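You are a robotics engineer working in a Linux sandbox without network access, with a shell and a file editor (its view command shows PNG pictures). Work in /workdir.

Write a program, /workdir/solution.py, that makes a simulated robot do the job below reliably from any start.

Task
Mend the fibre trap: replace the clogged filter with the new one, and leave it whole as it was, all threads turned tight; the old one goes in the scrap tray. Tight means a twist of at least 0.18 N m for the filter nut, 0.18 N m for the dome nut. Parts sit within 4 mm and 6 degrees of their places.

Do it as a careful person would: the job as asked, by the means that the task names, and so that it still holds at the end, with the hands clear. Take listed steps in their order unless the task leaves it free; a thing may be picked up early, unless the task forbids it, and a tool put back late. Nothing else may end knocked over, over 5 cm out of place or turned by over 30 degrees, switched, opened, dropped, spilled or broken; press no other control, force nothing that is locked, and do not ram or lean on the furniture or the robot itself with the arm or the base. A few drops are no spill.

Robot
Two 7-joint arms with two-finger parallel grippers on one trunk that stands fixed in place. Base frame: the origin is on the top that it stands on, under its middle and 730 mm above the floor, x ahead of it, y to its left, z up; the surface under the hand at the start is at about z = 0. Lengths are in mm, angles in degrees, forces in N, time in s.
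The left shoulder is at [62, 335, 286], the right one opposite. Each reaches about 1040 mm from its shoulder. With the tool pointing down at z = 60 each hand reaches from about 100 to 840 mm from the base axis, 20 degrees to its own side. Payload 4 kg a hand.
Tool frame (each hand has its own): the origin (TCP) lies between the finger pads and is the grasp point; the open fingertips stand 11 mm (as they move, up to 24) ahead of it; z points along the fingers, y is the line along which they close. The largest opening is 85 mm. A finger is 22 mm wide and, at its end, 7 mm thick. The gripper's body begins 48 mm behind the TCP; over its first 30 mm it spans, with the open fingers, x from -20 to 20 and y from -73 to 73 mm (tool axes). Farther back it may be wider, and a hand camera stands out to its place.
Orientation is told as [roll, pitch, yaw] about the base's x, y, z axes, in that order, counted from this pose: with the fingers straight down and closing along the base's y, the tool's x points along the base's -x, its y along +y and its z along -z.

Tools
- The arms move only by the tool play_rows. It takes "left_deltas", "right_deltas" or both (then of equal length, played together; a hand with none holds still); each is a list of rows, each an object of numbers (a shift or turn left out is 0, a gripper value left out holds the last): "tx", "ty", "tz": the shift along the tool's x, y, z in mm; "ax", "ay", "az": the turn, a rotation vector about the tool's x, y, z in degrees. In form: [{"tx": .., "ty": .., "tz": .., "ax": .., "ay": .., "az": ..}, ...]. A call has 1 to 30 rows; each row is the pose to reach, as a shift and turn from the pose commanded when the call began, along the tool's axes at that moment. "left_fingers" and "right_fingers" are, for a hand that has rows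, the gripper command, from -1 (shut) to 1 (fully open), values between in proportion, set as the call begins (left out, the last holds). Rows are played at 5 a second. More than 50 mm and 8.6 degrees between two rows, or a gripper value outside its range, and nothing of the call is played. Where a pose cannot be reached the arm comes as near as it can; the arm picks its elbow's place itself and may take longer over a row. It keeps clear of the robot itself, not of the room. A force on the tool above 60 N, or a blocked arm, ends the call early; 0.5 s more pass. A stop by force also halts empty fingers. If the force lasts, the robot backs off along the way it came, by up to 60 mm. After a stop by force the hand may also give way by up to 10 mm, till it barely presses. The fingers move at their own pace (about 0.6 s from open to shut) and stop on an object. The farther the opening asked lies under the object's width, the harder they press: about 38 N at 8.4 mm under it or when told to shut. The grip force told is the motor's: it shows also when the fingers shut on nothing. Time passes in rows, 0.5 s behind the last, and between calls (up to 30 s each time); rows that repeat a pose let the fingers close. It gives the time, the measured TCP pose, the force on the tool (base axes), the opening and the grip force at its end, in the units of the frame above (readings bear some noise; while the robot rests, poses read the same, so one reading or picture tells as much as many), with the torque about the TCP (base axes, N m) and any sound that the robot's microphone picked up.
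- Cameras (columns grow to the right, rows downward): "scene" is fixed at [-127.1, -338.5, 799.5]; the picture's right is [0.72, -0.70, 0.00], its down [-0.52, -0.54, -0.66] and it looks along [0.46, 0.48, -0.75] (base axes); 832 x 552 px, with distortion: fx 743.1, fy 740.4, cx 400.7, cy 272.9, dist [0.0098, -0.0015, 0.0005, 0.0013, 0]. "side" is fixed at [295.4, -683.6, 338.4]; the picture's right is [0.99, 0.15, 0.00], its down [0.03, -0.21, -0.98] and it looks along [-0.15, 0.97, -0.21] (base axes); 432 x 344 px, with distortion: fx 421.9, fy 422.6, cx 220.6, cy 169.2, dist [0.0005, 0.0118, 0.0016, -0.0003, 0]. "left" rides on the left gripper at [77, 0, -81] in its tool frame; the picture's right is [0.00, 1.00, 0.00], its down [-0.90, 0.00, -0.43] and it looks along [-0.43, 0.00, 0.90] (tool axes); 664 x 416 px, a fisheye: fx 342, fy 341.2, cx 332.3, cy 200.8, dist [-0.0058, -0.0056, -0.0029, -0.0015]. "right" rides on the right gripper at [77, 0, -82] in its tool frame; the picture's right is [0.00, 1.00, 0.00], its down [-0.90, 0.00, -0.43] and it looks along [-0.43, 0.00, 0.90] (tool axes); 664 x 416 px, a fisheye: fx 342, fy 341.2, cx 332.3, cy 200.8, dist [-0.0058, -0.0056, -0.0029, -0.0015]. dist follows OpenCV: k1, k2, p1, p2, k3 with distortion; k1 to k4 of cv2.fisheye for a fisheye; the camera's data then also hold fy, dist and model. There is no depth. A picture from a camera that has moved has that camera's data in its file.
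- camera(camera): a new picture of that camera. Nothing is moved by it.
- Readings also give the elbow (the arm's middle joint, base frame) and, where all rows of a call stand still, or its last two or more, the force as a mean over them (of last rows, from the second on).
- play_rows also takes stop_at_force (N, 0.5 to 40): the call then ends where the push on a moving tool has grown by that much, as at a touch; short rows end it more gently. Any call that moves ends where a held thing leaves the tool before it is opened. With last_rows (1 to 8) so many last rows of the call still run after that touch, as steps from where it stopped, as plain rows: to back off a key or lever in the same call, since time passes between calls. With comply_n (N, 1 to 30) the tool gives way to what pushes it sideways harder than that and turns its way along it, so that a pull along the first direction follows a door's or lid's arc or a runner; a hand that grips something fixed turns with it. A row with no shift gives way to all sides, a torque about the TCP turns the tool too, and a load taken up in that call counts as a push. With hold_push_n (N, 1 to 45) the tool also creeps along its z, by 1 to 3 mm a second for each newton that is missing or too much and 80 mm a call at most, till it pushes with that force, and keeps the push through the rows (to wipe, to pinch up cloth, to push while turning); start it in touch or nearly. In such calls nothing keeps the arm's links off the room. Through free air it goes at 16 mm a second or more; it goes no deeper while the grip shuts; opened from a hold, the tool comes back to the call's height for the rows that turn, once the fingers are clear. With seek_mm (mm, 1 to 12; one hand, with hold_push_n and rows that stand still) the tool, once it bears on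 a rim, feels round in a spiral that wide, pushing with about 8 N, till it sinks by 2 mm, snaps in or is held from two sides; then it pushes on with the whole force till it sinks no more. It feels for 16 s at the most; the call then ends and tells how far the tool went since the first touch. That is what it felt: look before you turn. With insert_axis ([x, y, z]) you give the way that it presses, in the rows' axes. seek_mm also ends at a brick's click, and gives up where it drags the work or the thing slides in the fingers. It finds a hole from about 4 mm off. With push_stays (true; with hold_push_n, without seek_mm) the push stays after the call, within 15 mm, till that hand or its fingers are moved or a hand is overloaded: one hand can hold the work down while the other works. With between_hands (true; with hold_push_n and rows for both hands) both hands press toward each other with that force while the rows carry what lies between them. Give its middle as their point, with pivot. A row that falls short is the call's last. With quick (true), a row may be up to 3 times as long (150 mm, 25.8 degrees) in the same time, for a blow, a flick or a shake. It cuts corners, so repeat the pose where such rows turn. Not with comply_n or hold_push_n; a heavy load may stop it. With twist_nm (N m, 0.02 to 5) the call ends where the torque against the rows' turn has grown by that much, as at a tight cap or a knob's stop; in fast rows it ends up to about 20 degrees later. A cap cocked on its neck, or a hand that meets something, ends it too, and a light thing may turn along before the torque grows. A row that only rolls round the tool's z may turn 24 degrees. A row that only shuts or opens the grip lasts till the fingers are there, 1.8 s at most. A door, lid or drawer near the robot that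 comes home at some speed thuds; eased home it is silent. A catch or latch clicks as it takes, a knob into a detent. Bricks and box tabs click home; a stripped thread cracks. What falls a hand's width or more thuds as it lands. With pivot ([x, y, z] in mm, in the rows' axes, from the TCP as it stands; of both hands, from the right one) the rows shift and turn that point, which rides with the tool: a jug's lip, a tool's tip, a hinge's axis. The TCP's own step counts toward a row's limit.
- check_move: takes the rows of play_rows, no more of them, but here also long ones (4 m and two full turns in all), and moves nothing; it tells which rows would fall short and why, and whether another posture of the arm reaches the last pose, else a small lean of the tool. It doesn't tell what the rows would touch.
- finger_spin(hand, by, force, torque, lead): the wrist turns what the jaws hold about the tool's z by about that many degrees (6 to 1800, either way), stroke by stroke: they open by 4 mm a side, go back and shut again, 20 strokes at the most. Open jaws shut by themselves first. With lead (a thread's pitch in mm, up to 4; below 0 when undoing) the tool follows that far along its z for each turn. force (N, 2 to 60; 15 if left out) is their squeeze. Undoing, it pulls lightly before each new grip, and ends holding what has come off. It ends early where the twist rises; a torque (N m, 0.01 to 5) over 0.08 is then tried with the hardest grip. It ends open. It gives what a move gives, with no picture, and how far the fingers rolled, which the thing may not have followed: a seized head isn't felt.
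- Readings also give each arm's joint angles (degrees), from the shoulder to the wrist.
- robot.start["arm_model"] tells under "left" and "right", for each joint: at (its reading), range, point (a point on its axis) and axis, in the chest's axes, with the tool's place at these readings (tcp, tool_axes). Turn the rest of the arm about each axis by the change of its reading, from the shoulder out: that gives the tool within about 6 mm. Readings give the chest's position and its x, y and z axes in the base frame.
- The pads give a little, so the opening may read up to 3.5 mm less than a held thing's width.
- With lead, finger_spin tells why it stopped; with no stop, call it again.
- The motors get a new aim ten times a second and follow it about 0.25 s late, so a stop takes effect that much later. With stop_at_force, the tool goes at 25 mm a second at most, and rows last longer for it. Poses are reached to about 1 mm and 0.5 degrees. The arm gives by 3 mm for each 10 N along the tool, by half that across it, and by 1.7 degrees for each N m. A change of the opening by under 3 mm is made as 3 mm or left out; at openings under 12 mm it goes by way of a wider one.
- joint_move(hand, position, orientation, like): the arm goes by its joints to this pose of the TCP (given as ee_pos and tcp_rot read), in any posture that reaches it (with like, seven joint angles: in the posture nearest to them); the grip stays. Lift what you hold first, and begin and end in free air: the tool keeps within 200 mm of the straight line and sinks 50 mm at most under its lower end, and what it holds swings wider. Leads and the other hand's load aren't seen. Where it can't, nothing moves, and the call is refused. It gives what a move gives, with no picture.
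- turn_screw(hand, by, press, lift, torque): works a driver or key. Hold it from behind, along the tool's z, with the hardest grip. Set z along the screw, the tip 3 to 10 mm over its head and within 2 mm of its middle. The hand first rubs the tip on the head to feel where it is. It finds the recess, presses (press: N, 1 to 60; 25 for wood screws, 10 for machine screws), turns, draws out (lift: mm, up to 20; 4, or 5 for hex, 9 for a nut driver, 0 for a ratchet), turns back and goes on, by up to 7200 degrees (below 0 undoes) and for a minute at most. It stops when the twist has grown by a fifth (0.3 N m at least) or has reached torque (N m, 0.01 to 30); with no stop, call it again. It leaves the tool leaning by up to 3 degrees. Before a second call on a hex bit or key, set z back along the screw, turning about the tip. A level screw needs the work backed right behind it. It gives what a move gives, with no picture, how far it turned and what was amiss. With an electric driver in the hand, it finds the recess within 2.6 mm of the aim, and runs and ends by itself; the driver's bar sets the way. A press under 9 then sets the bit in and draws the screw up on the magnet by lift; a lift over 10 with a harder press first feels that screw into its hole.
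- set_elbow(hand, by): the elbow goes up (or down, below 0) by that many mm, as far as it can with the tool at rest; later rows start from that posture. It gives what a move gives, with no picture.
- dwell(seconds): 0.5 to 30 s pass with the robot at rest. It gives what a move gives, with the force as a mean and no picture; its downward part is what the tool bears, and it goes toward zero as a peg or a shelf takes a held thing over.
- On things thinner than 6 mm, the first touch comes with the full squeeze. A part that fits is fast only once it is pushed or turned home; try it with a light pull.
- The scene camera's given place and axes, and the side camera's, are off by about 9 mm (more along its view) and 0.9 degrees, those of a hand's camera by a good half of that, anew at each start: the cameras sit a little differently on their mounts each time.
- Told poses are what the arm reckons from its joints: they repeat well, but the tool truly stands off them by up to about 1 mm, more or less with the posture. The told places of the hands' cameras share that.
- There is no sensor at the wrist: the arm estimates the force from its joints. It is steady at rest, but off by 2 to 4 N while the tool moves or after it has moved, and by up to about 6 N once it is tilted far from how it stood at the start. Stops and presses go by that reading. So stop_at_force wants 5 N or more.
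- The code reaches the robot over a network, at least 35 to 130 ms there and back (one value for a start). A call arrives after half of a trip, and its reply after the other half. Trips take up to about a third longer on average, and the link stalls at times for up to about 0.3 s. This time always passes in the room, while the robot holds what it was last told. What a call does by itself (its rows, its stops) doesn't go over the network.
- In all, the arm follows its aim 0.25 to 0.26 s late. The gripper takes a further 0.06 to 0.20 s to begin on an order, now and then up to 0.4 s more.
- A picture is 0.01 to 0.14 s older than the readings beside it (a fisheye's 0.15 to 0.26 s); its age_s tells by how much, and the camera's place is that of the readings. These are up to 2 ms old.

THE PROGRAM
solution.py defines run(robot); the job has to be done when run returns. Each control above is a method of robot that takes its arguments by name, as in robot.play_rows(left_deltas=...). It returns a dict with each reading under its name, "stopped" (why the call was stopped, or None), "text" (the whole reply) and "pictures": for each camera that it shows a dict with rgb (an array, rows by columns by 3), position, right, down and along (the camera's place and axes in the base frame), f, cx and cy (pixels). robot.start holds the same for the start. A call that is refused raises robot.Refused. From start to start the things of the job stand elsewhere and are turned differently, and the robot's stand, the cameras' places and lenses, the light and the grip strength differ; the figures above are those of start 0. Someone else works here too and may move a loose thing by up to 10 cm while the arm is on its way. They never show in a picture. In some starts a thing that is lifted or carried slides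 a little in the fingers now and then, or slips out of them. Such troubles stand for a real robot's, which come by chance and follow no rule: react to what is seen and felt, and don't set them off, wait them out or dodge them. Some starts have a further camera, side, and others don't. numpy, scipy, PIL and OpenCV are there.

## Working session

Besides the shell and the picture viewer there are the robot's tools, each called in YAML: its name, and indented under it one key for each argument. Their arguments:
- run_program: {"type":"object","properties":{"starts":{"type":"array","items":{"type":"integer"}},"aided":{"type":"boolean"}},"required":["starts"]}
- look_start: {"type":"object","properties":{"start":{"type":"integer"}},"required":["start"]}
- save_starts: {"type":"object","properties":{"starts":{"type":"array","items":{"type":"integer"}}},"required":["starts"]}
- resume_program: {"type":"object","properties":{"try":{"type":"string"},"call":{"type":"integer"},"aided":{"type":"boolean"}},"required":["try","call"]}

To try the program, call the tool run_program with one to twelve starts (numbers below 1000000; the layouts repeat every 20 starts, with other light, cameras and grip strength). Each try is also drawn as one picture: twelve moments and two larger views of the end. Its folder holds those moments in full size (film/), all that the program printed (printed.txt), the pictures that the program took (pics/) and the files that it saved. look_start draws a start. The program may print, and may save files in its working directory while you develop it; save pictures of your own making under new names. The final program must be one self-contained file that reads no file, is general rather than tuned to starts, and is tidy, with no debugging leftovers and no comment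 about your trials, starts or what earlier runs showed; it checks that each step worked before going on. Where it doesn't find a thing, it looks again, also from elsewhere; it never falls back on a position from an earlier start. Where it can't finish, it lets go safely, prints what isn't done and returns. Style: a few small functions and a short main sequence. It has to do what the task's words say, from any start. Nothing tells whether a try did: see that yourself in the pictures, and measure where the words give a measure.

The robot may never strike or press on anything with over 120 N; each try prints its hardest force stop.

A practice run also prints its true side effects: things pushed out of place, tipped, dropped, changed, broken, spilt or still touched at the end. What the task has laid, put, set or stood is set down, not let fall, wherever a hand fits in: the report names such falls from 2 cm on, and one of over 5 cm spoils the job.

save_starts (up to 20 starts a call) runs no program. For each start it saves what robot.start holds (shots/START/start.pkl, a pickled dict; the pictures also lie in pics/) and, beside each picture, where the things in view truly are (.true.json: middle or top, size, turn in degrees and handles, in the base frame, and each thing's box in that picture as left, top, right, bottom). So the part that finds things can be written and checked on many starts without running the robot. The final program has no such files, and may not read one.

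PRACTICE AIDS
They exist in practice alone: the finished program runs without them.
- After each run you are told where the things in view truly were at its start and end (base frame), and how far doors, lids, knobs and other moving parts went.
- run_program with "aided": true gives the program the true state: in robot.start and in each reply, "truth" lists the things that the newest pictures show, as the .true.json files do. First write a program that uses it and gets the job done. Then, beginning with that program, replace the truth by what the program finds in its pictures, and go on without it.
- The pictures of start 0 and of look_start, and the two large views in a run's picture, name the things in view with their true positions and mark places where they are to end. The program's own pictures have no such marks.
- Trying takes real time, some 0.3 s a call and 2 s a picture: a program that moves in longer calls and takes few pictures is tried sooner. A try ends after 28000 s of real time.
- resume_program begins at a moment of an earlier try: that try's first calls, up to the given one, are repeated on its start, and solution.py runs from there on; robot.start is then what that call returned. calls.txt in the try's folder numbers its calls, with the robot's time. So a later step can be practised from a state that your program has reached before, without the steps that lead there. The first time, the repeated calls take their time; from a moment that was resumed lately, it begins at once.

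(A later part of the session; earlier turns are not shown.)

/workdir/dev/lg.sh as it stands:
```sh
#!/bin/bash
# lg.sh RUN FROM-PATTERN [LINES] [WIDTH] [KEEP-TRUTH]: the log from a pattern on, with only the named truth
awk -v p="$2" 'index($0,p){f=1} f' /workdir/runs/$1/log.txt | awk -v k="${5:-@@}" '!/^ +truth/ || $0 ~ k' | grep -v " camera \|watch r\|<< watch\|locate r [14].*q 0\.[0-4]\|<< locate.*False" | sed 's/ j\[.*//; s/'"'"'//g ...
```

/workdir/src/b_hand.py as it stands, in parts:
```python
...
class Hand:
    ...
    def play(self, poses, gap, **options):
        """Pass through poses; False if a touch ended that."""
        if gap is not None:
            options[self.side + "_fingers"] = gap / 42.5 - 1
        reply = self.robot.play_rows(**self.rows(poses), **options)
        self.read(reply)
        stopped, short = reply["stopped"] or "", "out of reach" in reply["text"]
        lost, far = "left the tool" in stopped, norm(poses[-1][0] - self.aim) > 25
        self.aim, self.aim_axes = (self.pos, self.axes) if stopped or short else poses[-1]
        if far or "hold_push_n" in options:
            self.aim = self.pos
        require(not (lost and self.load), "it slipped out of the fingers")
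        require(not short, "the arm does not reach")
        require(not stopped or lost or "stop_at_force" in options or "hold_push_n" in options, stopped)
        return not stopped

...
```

```bash
cd /workdir; dev/lg.sh 048_start103 "== STEP refit sleeve" 400 150 | grep -v "R 1x\|L 1x\|see " | head -70; for s in 100 101 102 103 104 105 106 107 108 109 113 114; do echo -n "$s: "; grep -h "'gap': 55\.[0-9]\|'gap': 56\.[0-9]" runs/048_start$s/log.txt | grep -v "gap [0-9.]*/[3-9][0-9]" | sed "s/.*'gap': \([0-9.]*\).* gap \([0-9.\/]*\).*/\1>\2/" | head -14 | tr '\n' ' '; echo; done
```

```text
== STEP refit sleeve @667
>> refit . sleeve @667
>> approach . sleeve [left right] [0 -20 20] @667
#669 t1370.4 L 3x[0,0,-96.3,-0]  -> [287.8,-71.2,214.7] [0.2,0.3,89.8] F[-1.1,1.7,0.2] gap 57.6/0.0
#670 t1373.4 L 12x[0,0,0,-89.7]  -> [287.2,-71.6,214.3] [0.4,0,180] F[-1.2,1.9,-1.1] gap 57.6/0.1
#671 t1375.9 L 6x[-86.4,158.7,-0.3,0]  -> [201.4,-228.9,215] [0.4,0,179.8] F[-0.8,1.2,-0.8] gap 57.6/0.0
<< go_to_best . sleeve [[left [ 201.45 -229.87   -0.  ] 180 0]] = [left [ 201.45 -229.87   -0.  ] 180] cpu 0.0
<< locate . sleeve [.] 115 = True cpu 0.0
<< approach = left cpu 0.2
>> straddle left sleeve @676
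#677 t1381.5 L 4x[0.9,-1.3,0,0] {gap: 71} -> [201.6,-229.8,215.7] [0.4,0,179.8] F[-1.2,1.8,-0.7] gap 70.7/0.1
#678 t1386.1 L 20x[0,0,99.7,0] {saf: 10} -> [201.1,-229.4,115.3] [0.4,0,179.8] F[-2.7,1.5,-0.2] gap 70.7/0.1
#679 t1387.3 L 3x[1.3,-0.8,15,0] {saf: 10} -> [202.8,-228.8,100.1] [0.4,0,179.8] F[-0.8,2.2,-0.8] gap 70.7/0.3
#683 t1392.8 L 15x[0,0,44.3,0] {saf: 10} -> [200.9,-229.6,56.3] [0.4,0,179.8] F[-1.3,2,0.1] gap 70.7/0.0
#692 t1400.3 L 2x[0,0,0,0] {gap: 55.6} -> [201.3,-229.4,56.6] [0.4,0,-179.7] F[-0.4,1.7,-1.9] gap 55.7/0.0
#693 t1401.5 L 2x[0,0,0,0] {gap: 61} -> [201.4,-229.4,56.6] [0.4,0,-179.7] F[-0.5,2,-1.9] gap 60.8/0.1
#694 t1402.7 L 2x[0,0,0,0] {gap: 55.6} -> [201.3,-229.4,56.5] [0.4,0,-179.7] F[-0.3,1.9,-1.8] gap 55.7/0.1
#695 t1403.9 L 2x[0,0,0,0] {gap: 61} -> [201.3,-229.4,56.5] [0.4,0,-179.7] F[-0.2,1.8,-1.8] gap 60.8/0.1
#696 t1405.1 L 2x[0,0,0,0] {gap: 55.5} -> [201.3,-229.4,56.4] [0.4,0,-179.7] F[-0.6,1.8,-2] gap 55.7/0.0
#697 t1406.2 L 2x[0,0,0,0] {gap: 61} -> [201.3,-229.4,56.4] [0.4,0,-179.7] F[-0.3,2,-1.7] gap 60.8/0.1
#698 t1407.4 L 2x[0,0,0,0] {gap: 55.5} -> [201.3,-229.4,56.3] [0.4,0,-179.7] F[-0.6,1.9,-1.9] gap 55.7/0.0
#699 t1408.6 L 2x[0,0,0,0] {gap: 61} -> [201.5,-229.9,56.5] [0.4,0,-179.7] F[-0.8,2.5,-1.4] gap 60.8/0.1
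#700 t1409.8 L 2x[0,0,0,0] {gap: 55.5} -> [201.3,-229.9,56.4] [0.4,0,-179.7] F[-0.7,2.4,-1.3] gap 55.7/0.0
#701 t1411.0 L 2x[0,0,0,0] {gap: 61} -> [201.3,-229.8,56.3] [0.4,0,-179.7] F[-0.9,2.5,-1.4] gap 60.8/0.1
#702 t1412.1 L 2x[0,0,0,0] {gap: 55.5} -> [201.3,-229.8,56.3] [0.4,0,-179.7] F[-1,2.5,-1.3] gap 55.7/0.1
>> lift left sleeve @702
#703 t1416.7 L 20x[0,0,-19.2,0] {saf: 15} -> [201.7,-229.4,75.9] [0.4,0,-179.7] F[-1.4,0.9,-0.8] gap 55.7/0.1
#704 t1418.5 L 6x[0,0,-5.8,0] {saf: 15} -> [201.6,-229.6,81] [0.4,0,-179.7] F[-0.3,1.7,-1.9] gap 55.7/0.0
load sleeve hang [ 0.07 -0.43 80.39] skew 0.00 share 0.71 gap 55.7 
#707 t1421.0 L 3x[0,0,3.4,0] {saf: 7} -> [201.6,-229.9,78.1] [0.4,0,-179.7] F[-0.9,2,-0.4] gap 55.7/0.1
#708 t1422.2 L 2x[0,0,0,0] {gap: 71} -> [201.6,-229.9,78] [0.4,0,-179.7] F[-0.9,1.8,-0.6] gap 70.7/0.0
#709 t1423.4 L 3x[0,0,-27,0]  -> [200.9,-229.4,105] [0.4,0,-179.7] F[-2,1.3,-1.8] gap 70.7/0.1
>> straddle left sleeve @709
#710 t1424.8 L 4x[0.8,0.5,0,0] {gap: 71} -> [201.9,-230.3,105] [0.4,0,-179.7] F[-1.1,1.1,-1.6] gap 70.7/0.1
#722 t1436.6 L 15x[0,0,44.8,0] {saf: 10} -> [200.8,-230.1,56.1] [0.3,0,-179.7] F[-0.5,1.3,-0.8] gap 70.7/0.1
#728 t1441.7 L 2x[0,0,0,0] {gap: 55.6} -> [201.8,-229.7,56.1] [0.3,0,-179.7] F[-0.2,2.4,-0.7] gap 55.7/0.1
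#729 t1442.9 L 2x[0,0,0,0] {gap: 61} -> [201.8,-229.6,56.1] [0.3,0,-179.7] F[-0.1,2.3,-1] gap 60.8/0.0
#730 t1444.0 L 2x[0,0,0,0] {gap: 55.6} -> [201.9,-229.6,56.1] [0.3,0,-179.7] F[-0.1,2.4,-0.8] gap 55.7/0.0
#731 t1445.2 L 2x[0,0,0,0] {gap: 61} -> [201.9,-229.6,56] [0.3,0,-179.7] F[-0.2,2.3,-0.9] gap 60.8/0.1
#732 t1446.4 L 2x[0,0,0,0] {gap: 55.5} -> [201.8,-229.6,56] [0.3,0,-179.7] F[-0.2,2.2,-0.8] gap 55.7/0.1
#733 t1447.6 L 2x[0,0,0,0] {gap: 61} -> [201.8,-229.6,55.9] [0.3,0,-179.7] F[-0.1,2.5,-1] gap 60.8/0.0
#734 t1448.8 L 2x[0,0,0,0] {gap: 55.5} -> [201.9,-229.6,55.9] [0.3,0,-179.7] F[-0.2,2.5,-0.7] gap 55.7/0.1
#735 t1449.9 L 2x[0,0,0,0] {gap: 61} -> [201.9,-229.6,55.9] [0.3,0,-179.7] F[-0.4,2.3,-0.7] gap 60.8/0.0
#736 t1451.1 L 2x[0,0,0,0] {gap: 55.5} -> [201.9,-229.6,55.8] [0.3,0,-179.7] F[-0.2,2.3,-0.8] gap 55.7/0.1
#737 t1452.5 L 2x[0,0,0,0] {gap: 61} -> [201.9,-229.6,55.8] [0.3,0,-179.7] F[-0.1,2.2,-0.8] gap 60.8/0.0
#738 t1453.9 L 2x[0,0,0,0] {gap: 55.5} -> [201.9,-229.6,55.8] [0.3,0,-179.6] F[-0.4,2.2,-0.7] gap 55.7/0.1
#739 t1458.5 L 20x[0,0,-19.2,0] {saf: 15} -> [202,-230,75.5] [0.3,0,-179.7] F[-0.8,1.2,-0.5] gap 55.7/0.0
#740 t1460.2 L 6x[0,0,-5.8,0] {saf: 15} -> [202.1,-230.1,81.1] [0.3,0,-179.6] F[-0.9,2.4,-1.2] gap 55.7/0.1
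load sleeve hang [-0.96 -0.62 80.48] skew 0.00 share 0.72 gap 55.7 
#743 t1462.8 L 3x[0,0,3.3,0] {saf: 7} -> [202.1,-229.8,78.2] [0.3,0,-179.6] F[-0.9,1,-0.8] gap 55.7/0.0
#744 t1464.0 L 2x[0,0,0,0] {gap: 71} -> [202.1,-229.8,78.2] [0.3,0,-179.6] F[-0.9,0.9,-1.1] gap 70.7/0.0
#745 t1465.2 L 3x[0,0,-26.8,0]  -> [201.7,-229,105.1] [0.3,0,-179.6] F[-2,2.5,-3.2] gap 70.7/0.1
>> straddle left sleeve @745
#746 t1466.5 L 4x[-0.6,0.5,0,0] {gap: 71} -> [200.9,-230,104.8] [0.3,0,-179.7] F[-1.8,2.3,-2.4] gap 70.7/0.0
#758 t1478.3 L 15x[0,0,44.3,0] {saf: 10} -> [201.7,-229.8,56.7] [0.3,0,-179.7] F[-0.4,1.9,0.9] gap 70.7/0.1
#760 t1480.5 L 2x[0,0,0,0] {gap: 55.6} -> [201.7,-229.8,56.7] [0.3,0,-179.2] F[-0.3,2,0.2] gap 55.7/0.0
#761 t1481.6 L 2x[0,0,0,0] {gap: 61} -> [201.7,-229.8,56.7] [0.3,0,-179.2] F[-0.2,1.9,0.1] gap 60.8/0.0
#762 t1483.2 L 2x[0,0,0,0] {gap: 55.6} -> [201.7,-229.8,56.7] [0.3,0,-179.2] F[-0.2,2.1,0.3] gap 55.7/0.0
#763 t1484.4 L 2x[0,0,0,0] {gap: 61} -> [201.7,-229.8,56.7] [0.3,0,-179.2] F[-0.3,2.2,0.4] gap 60.8/0.0
#764 t1485.8 L 2x[0,0,0,0] {gap: 55.5} -> [201.7,-229.8,56.7] [0.3,0,-179.2] F[-0.1,2.1,0.3] gap 55.7/0.1
#765 t1486.9 L 2x[0,0,0,0] {gap: 61} -> [201.7,-229.8,56.7] [0.3,0,-179.2] F[-0.1,1.9,0.2] gap 60.8/0.0
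#766 t1488.1 L 2x[0,0,0,0] {gap: 55.5} -> [201.7,-229.8,56.7] [0.3,0,-179.2] F[0,1.8,0.1] gap 55.7/0.0
#767 t1489.3 L 2x[0,0,0,0] {gap: 61} -> [201.7,-229.8,56.7] [0.3,0,-179.2] F[0,2.1,0.4] gap 61.4/0.0
#768 t1490.5 L 2x[0,0,0,0] {gap: 55.5} -> [201.7,-229.8,56.7] [0.3,0,-179.2] F[-0.2,1.9,0.1] gap 55.7/0.0
#769 t1491.7 L 2x[0,0,0,0] {gap: 61} -> [201.7,-229.8,56.7] [0.3,0,-179.2] F[0.1,1.8,0.5] gap 61.4/0.0
#770 t1492.8 L 2x[0,0,0,0] {gap: 55.5} -> [201.7,-229.8,56.7] [0.3,0,-179.1] F[-0.2,2.1,0.3] gap 55.7/0.1
#771 t1497.4 L 20x[0,0,-19.2,0] {saf: 15} -> [202.3,-230,75.5] [0.3,0,-179.2] F[-0.7,2.3,-0.6] gap 55.7/0.1
#772 t1499.2 L 6x[0,0,-5.8,0] {saf: 15} -> [201.8,-229.8,81.6] [0.3,0,-179.2] F[-1.6,2.2,0] gap 55.7/0.0
load sleeve hang [-0.28 -0.3  80.83] skew 0.00 share 0.68 gap 55.7 
#775 t1501.8 L 3x[0,0,3.7,0] {saf: 7} -> [202.1,-230,77.3] [0.3,0,-179.1] F[-1,1.7,-0.4] gap 55.7/0.1
100: 55.6>57.1/3.9 55.6>56.0/0.6 
101: 55.6>56.8/0.5 55.6>56.0/1.1 
102: 55.6>57.2/5.1 55.6>56.0/0.9 
103: 55.6>57.0/2.8 55.6>55.7/0.0 55.6>55.7/0.1 55.5>55.7/0.0 55.5>55.7/0.0 55.5>55.7/0.0 55.5>55.7/0.1 55.6>55.7/0.1 55.6>55.7/0.0 55.5>55.7/0.1 55.5>55.7/0.1 55.5>55.7/0.1 55.5>55.7/0.1 55.6>55.7/0.0 
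104: 55.6>56.8/4.6 55.6>56.0/1.8 
105: 55.6>56.8/4.3 55.6>56.0/0.6 55.6>56.4/1.4 55.6>56.4/1.4 
106: 55.6>57.2/3.6 55.6>56.0/0.7 55.6>56.9/1.6 
107: 55.6>56.7/2.7 55.6>55.5/1.1 55.5>55.5/0.1 
108: 55.6>57.1/4.0 55.6>55.9/0.6 
109: 55.6>56.7/4.4 55.6>56.4/0.9 
113: 55.6>57.3/3.4 55.6>56.1/0.9 
114: 55.6>56.7/6.0 55.6>55.9/0.8 
```

```bash
cd /workdir && for s in 106 113; do echo "=== $s"; grep -v 'truth\|camera\|watch r\|locate r' runs/048_start$s/log.txt | grep -B7 -A3 '^!! re\(fit\|move\)' | sed 's/ j\[.*//; s/'"'"'//g; s/stop_at_force/saf/; s/\.0\([],}]\)/\1/g; s/, /,/g; s/ Tz [-0-9.]*//; s/the commanded pose.*//; s/^ *//' | cut -c1-140; done
```

```text
=== 106
#543 t1211.8 L 1x[0.5,0.1,0,-0.1]  -> [180.7,-229.4,215.7] [0,0.1,-165.1] F[0.8,0.8,-1.6] gap 56.9/2.8
#544 t1212.6 L 1x[0,0.3,0,-0.1]  -> [180.7,-230.1,216] [0,0.1,-165] F[-0.5,2.8,-1] gap 56.9/2.9
#545 t1217.2 L 20x[0,0,99.7,0] {saf: 10} -> [180.7,-230.3,115.6] [0,0.1,-165] F[-0.1,-1.3,0.2] gap 56.9/3.3
#546 t1219.4 L 8x[-0.1,-0.2,40.2,0] {saf: 10} -> [180.8,-229.7,76] [0,0.1,-165] F[1.2,0.5,2] gap 56.9/2.8
#547 t1223.6 L 16x[0,0,22.6,0] {saf: 7} -> [180.6,-230.4,54.7] [0.2,0.1,-165.1] F[-0.2,0.2,2.6] gap 47.5/4.9
| stopped in row 16 (left hand): the held thing left the tool; 
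!! set_down it slipped out of the fingers @547
!! remove it slipped out of the fingers @547
>> recover . @547
#548 t1228.3 L 20x[0.1,0.3,-79.2,-0] {saf: 15} -> [180.8,-230.6,134.1] [0.1,0.1,-165.1] F[-0.7,0.3,0.5] gap 56.0/0.8
#549 t1231.3 L 12x[-0.1,-0.2,-47.3,-0] {saf: 15} -> [180.8,-230.3,181.4] [0.1,0.1,-165.1] F[-0.2,-1,0.6] gap 56.0/1.0
--
#656 t1384.8 L 1x[0.2,0.2,0,0.1]  -> [236.8,-72.4,214.8] [0,0,89.5] F[-0.3,0.9,0.6] gap 40.3/33.7
#657 t1385.6 L 1x[-0.4,-0.2,0,-0.3]  -> [236.8,-71.5,215.5] [0,0,90.1] F[0.7,0.9,-1.3] gap 40.3/33.8
#658 t1390.9 L 20x[0,0,98.2,0] {saf: 10} -> [236.8,-71.5,117.6] [0,0,90.1] F[-0.1,2.3,1.5] gap 40.3/33.9
#659 t1392.1 L 3x[0,0.1,15.5,0] {saf: 10} -> [237,-71.9,102.3] [0,0,90.1] F[0.2,0.3,1] gap 40.3/34.0
see NEW_FILTER carries r 8 [236.35 -68.55  35.74] yaw -0.0 q 0.67 d [-0.11  0.38 -0.  ] 
load new filter hang [-3.25  0.65 66.56] skew 0.00 share 0.67 gap 40.3 
!! insert it has slid in the fingers @661
!! refit it has slid in the fingers @661
>> recover . @661
#662 t1398.0 L 20x[0,0,-77.6,0] {saf: 15} -> [237.1,-71.7,180.3] [0,0,90.1] F[-0.4,1.3,-0.4] gap 40.3/33.8
#663 t1399.2 L 3x[-0.2,0.4,-11,0] {saf: 15} -> [236.7,-71.5,191.1] [0,0,90] F[0.5,0.5,1.3] gap 40.3/33.7
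=== 113
#534 t1182.4 L 1x[0.3,0.1,0,0.1]  -> [99.3,-120.7,214.9] [0,0,89.5] F[1.6,1.2,-0.1] gap 56.7/3.9
#535 t1183.2 L 1x[-0.1,-0.2,0,-0.3]  -> [99.4,-120.6,215.1] [0,0.1,90.1] F[0.7,0.5,0] gap 56.7/3.9
#536 t1187.7 L 20x[0,0,99.9,0] {saf: 10} -> [99.4,-120.4,114.7] [0,0,90.1] F[1,1.2,0.4] gap 56.7/4.0
#537 t1189.9 L 8x[0.1,0.2,39.5,0] {saf: 10} -> [99.8,-120.4,76] [0,0,90.1] F[2.4,1,1.3] gap 56.7/3.7
#538 t1194.3 L 16x[0,0,23.7,0] {saf: 7} -> [99.1,-120.9,52.5] [-0.1,0.1,90.1] F[0.7,0.4,1.1] gap 48.0/5.5
| stopped in row 16 (left hand): the held thing left the tool; 
!! set_down it slipped out of the fingers @538
!! remove it slipped out of the fingers @538
>> recover . @538
#539 t1198.9 L 20x[0.1,-0.1,-79.9,0] {saf: 15} -> [99.3,-120.5,132.9] [-0.1,0.2,90.1] F[0.7,0.3,-1] gap 56.1/1.1
#540 t1201.8 L 12x[0.4,0.2,-47.4,-0] {saf: 15} -> [99.4,-120.6,180.1] [-0.1,0.1,90.1] F[2.2,0.9,-0.6] gap 56.1/0.8
```

```bash
cd /workdir && ls && wc -l src/* && cat src/b_hand.py
```

```text
__pycache__
dev
pics
runs
shots
solution.py
src
start0
  298 src/a_see.py
  155 src/b_hand.py
  601 src/c_job.py
 1054 total


# ------------------------------------------------------------------ one arm

FINGERS = 24.0              # from the TCP to the fingertips
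NEAREST, STRETCH = 266.0, 715.0     # from the shoulder to the wrist
WRIST = 310.0               # from the wrist to the TCP


def tool_axes(roll, pitch, yaw):
    return Rotation.from_euler("xyz", [roll, pitch, yaw], degrees=True).as_matrix() @ np.diag([-1.0, 1.0, -1.0])


class Hand:
    """An arm that works with its fingers pointing down, or leaning about the line along which they close."""

    def __init__(self, robot, side):
        self.robot, self.side = robot, side
        self.shoulder = np.array([62.0, 335.0 if side == "left" else -335.0, 286.0])
        self.mount = np.zeros(6)    # its camera's error
        self.marks = None           # where it sees the studs and the rod
        self.lean = 0.0             # the pitch that it keeps in its moves
        self.load = None            # the part in its fingers
        self.hang, self.skew = np.zeros(3), 0.0     # that part's place and yaw, from the tool's
        self.read(robot.start)
        self.aim, self.aim_axes = self.pos, self.axes

    def read(self, reply):
        self.pos = np.array(reply[self.side + "_ee_pos"], float)
        self.axes = tool_axes(*reply[self.side + "_tcp_rot"])
        self.yaw = reply[self.side + "_tcp_rot"][2]
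        self.gap = reply[self.side + "_finger_gap"]
        self.force = reply[self.side + "_grasp_force"]
        self.twist = reply[self.side + "_ft_torque"][2]
        self.swivel = reply[self.side + "_joint angles"][2]

    @property
    def aim_yaw(self):
        return float(bearing(-self.aim_axes[:, 0]))

    @property
    def held(self):
        """The place of the part in its fingers, or else the point a finger's length above their tips."""
        if self.load:
            return self.pos + self.axes @ self.hang
        return self.pos + FINGERS * (self.axes[:, 2] + UP) - 11 * abs(self.axes[2, 0]) * UP

    def holds(self, kind):
        """Whether the opening fits such a part. One that is gripped softly may squash."""
        return kind.width - (18 if kind.squeeze else 5) < self.gap < kind.width + 5

    def middle(self, point):
        """The yaw at which the wrist is in the middle of its range."""
        return bearing(point - self.shoulder) + 180

    def wound(self, point, yaw):
        return self.middle(point) + wrap(yaw - self.middle(point))

    def reach(self, points, axes):
        """For poses of the tool: the way in plan from the shoulder to the wrist, and the longest that it can be."""
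        wrist = points - WRIST * axes[:, 2] - self.shoulder
        return wrist * [1, 1, 0], np.sqrt(STRETCH ** 2 - wrist[..., 2] ** 2)

    def within_reach(self, point, axes):
        way, longest = self.reach(point, axes)
        return point + way * (np.clip(norm(way), NEAREST, longest) / norm(way) - 1), axes

    def rows(self, poses):
        rows, turn = [], np.zeros(3)
        for point, axes in poses:
            short = Rotation.from_matrix(self.aim_axes.T @ axes).as_rotvec(degrees=True)
            turn = short if norm(short - turn) < 180 else short * (1 - 360 / norm(short))
            rows.append(dict(zip(("tx", "ty", "tz", "ax", "ay", "az"),
                                 map(float, [*(point - self.aim) @ self.aim_axes, *turn]))))
        return {self.side + "_deltas": rows}

    def reaches(self, via, point, yaw, lean):
        """Whether the arm could turn at one point, and then go over another and down to it."""
        yaws = np.linspace(self.wound(self.aim, self.aim_yaw), self.wound(point, yaw), 5)
        poses = [(via, self.aim_axes)] + [(via, tool_axes(0, lean, turn)) for turn in yaws]
        poses += [(at_height(point, z), poses[-1][1]) for z in (via[2], point[2])]
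        return "every row is in reach" in self.robot.check_move(**self.rows(poses))["text"]

    def play(self, poses, gap, **options):
        """Pass through poses; False if a touch ended that."""
        if gap is not None:
            options[self.side + "_fingers"] = gap / 42.5 - 1
        reply = self.robot.play_rows(**self.rows(poses), **options)
        self.read(reply)
        stopped, short = reply["stopped"] or "", "out of reach" in reply["text"]
        lost, far = "left the tool" in stopped, norm(poses[-1][0] - self.aim) > 25
        self.aim, self.aim_axes = (self.pos, self.axes) if stopped or short else poses[-1]
        if far or "hold_push_n" in options:
            self.aim = self.pos
        require(not (lost and self.load), "it slipped out of the fingers")
        require(not short, "the arm does not reach")
        require(not stopped or lost or "stop_at_force" in options or "hold_push_n" in options, stopped)
        return not stopped

    def move(self, point, yaw=None, gap=None, step=35.0, **options):
        """Set the fingers, then go straight to a point; False if a touch ended that."""
        start = np.array([0, math.degrees(math.asin(self.aim_axes[2, 0])), self.wound(self.aim, self.aim_yaw)])
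        turn = np.array([0, self.lean, start[2] if yaw is None else self.wound(point, yaw)]) - start
        count = math.ceil(max(norm(point - self.aim) / step, norm(turn) / 8, 1))
        shares = [0] * (0 if gap is None else 3) + [(k + 1) / count for k in range(count)]
        poses = [self.within_reach(self.aim + s * (point - self.aim), tool_axes(*start + s * turn)) for s in shares]
        return all(self.play(poses[k:k + 20], gap, **options) for k in range(0, len(poses), 20))

    def feel(self, point, step=5.0, force=10.0):
        """Go slowly toward a point; False if a touch ended that."""
        return self.move(point, step=step, stop_at_force=force)

    def grip(self, gap):
        self.play([(self.aim, self.aim_axes)] * 2, gap)

    def rock(self, angle):
        """Tip the held part toward one finger and then the other, about the middle of its underside."""
        place = self.aim + self.aim_axes @ self.hang
        rolls = angle * np.sin(np.linspace(0, 2 * math.pi, 25)[1:])
        turns = [self.aim_axes @ Rotation.from_euler("x", roll, degrees=True).as_matrix() for roll in rolls]
        self.play([(place - axes @ self.hang, axes) for axes in turns], None)

    def seek(self):
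        """Feel round for the hole under the held part, and push it in."""
        down = [float(v) for v in -UP @ self.aim_axes]
        self.play([(self.aim, self.aim_axes)] * 2, None, hold_push_n=8, seek_mm=5, insert_axis=down)

    def settle(self, place, yaw):
        """Bring the held part, or else the fingers, exactly over a place."""
        for _ in range(8):
            miss = at_height(place - self.held, 0)
            if norm(miss) < 0.4 and abs(wrap(yaw - self.yaw)) < 0.3:
                break
            self.move(self.aim + 0.6 * miss, self.aim_yaw + 0.6 * wrap(yaw - self.yaw))

    def jump(self, point, orientation, like):
        reply = self.robot.joint_move(hand=self.side, position=[float(v) for v in point],
                                      orientation=[float(v) for v in orientation], like=[float(v) for v in like])
        self.read(reply)
        self.lean = 0.0
        self.aim, self.aim_axes = (self.pos, self.axes) if reply["stopped"] else (point, tool_axes(*orientation))
        require(not reply["stopped"], reply["stopped"])

    def swing(self, point, yaw):
        """Go by the joints to a point in free air, with the elbow up."""
        sign, middle = np.sign(self.shoulder[1]), self.middle(point)
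        self.jump(point, [0, 0, wrap(yaw)], [sign * (180 - middle), 15, 0, 105, 0, 60, sign * wrap(middle - yaw)])

    def rest(self):
        """Raise the arm out of the other one's way."""
        self.jump(self.shoulder + [420, 0, 514], [0, 65, 180], [0, -5, 0, 50, 0, 70, 0])

    def look(self):
        self.read(self.robot.dwell(seconds=0.5))
        return View(self.robot.camera(camera=self.side)["pictures"][self.side], self.mount)
```

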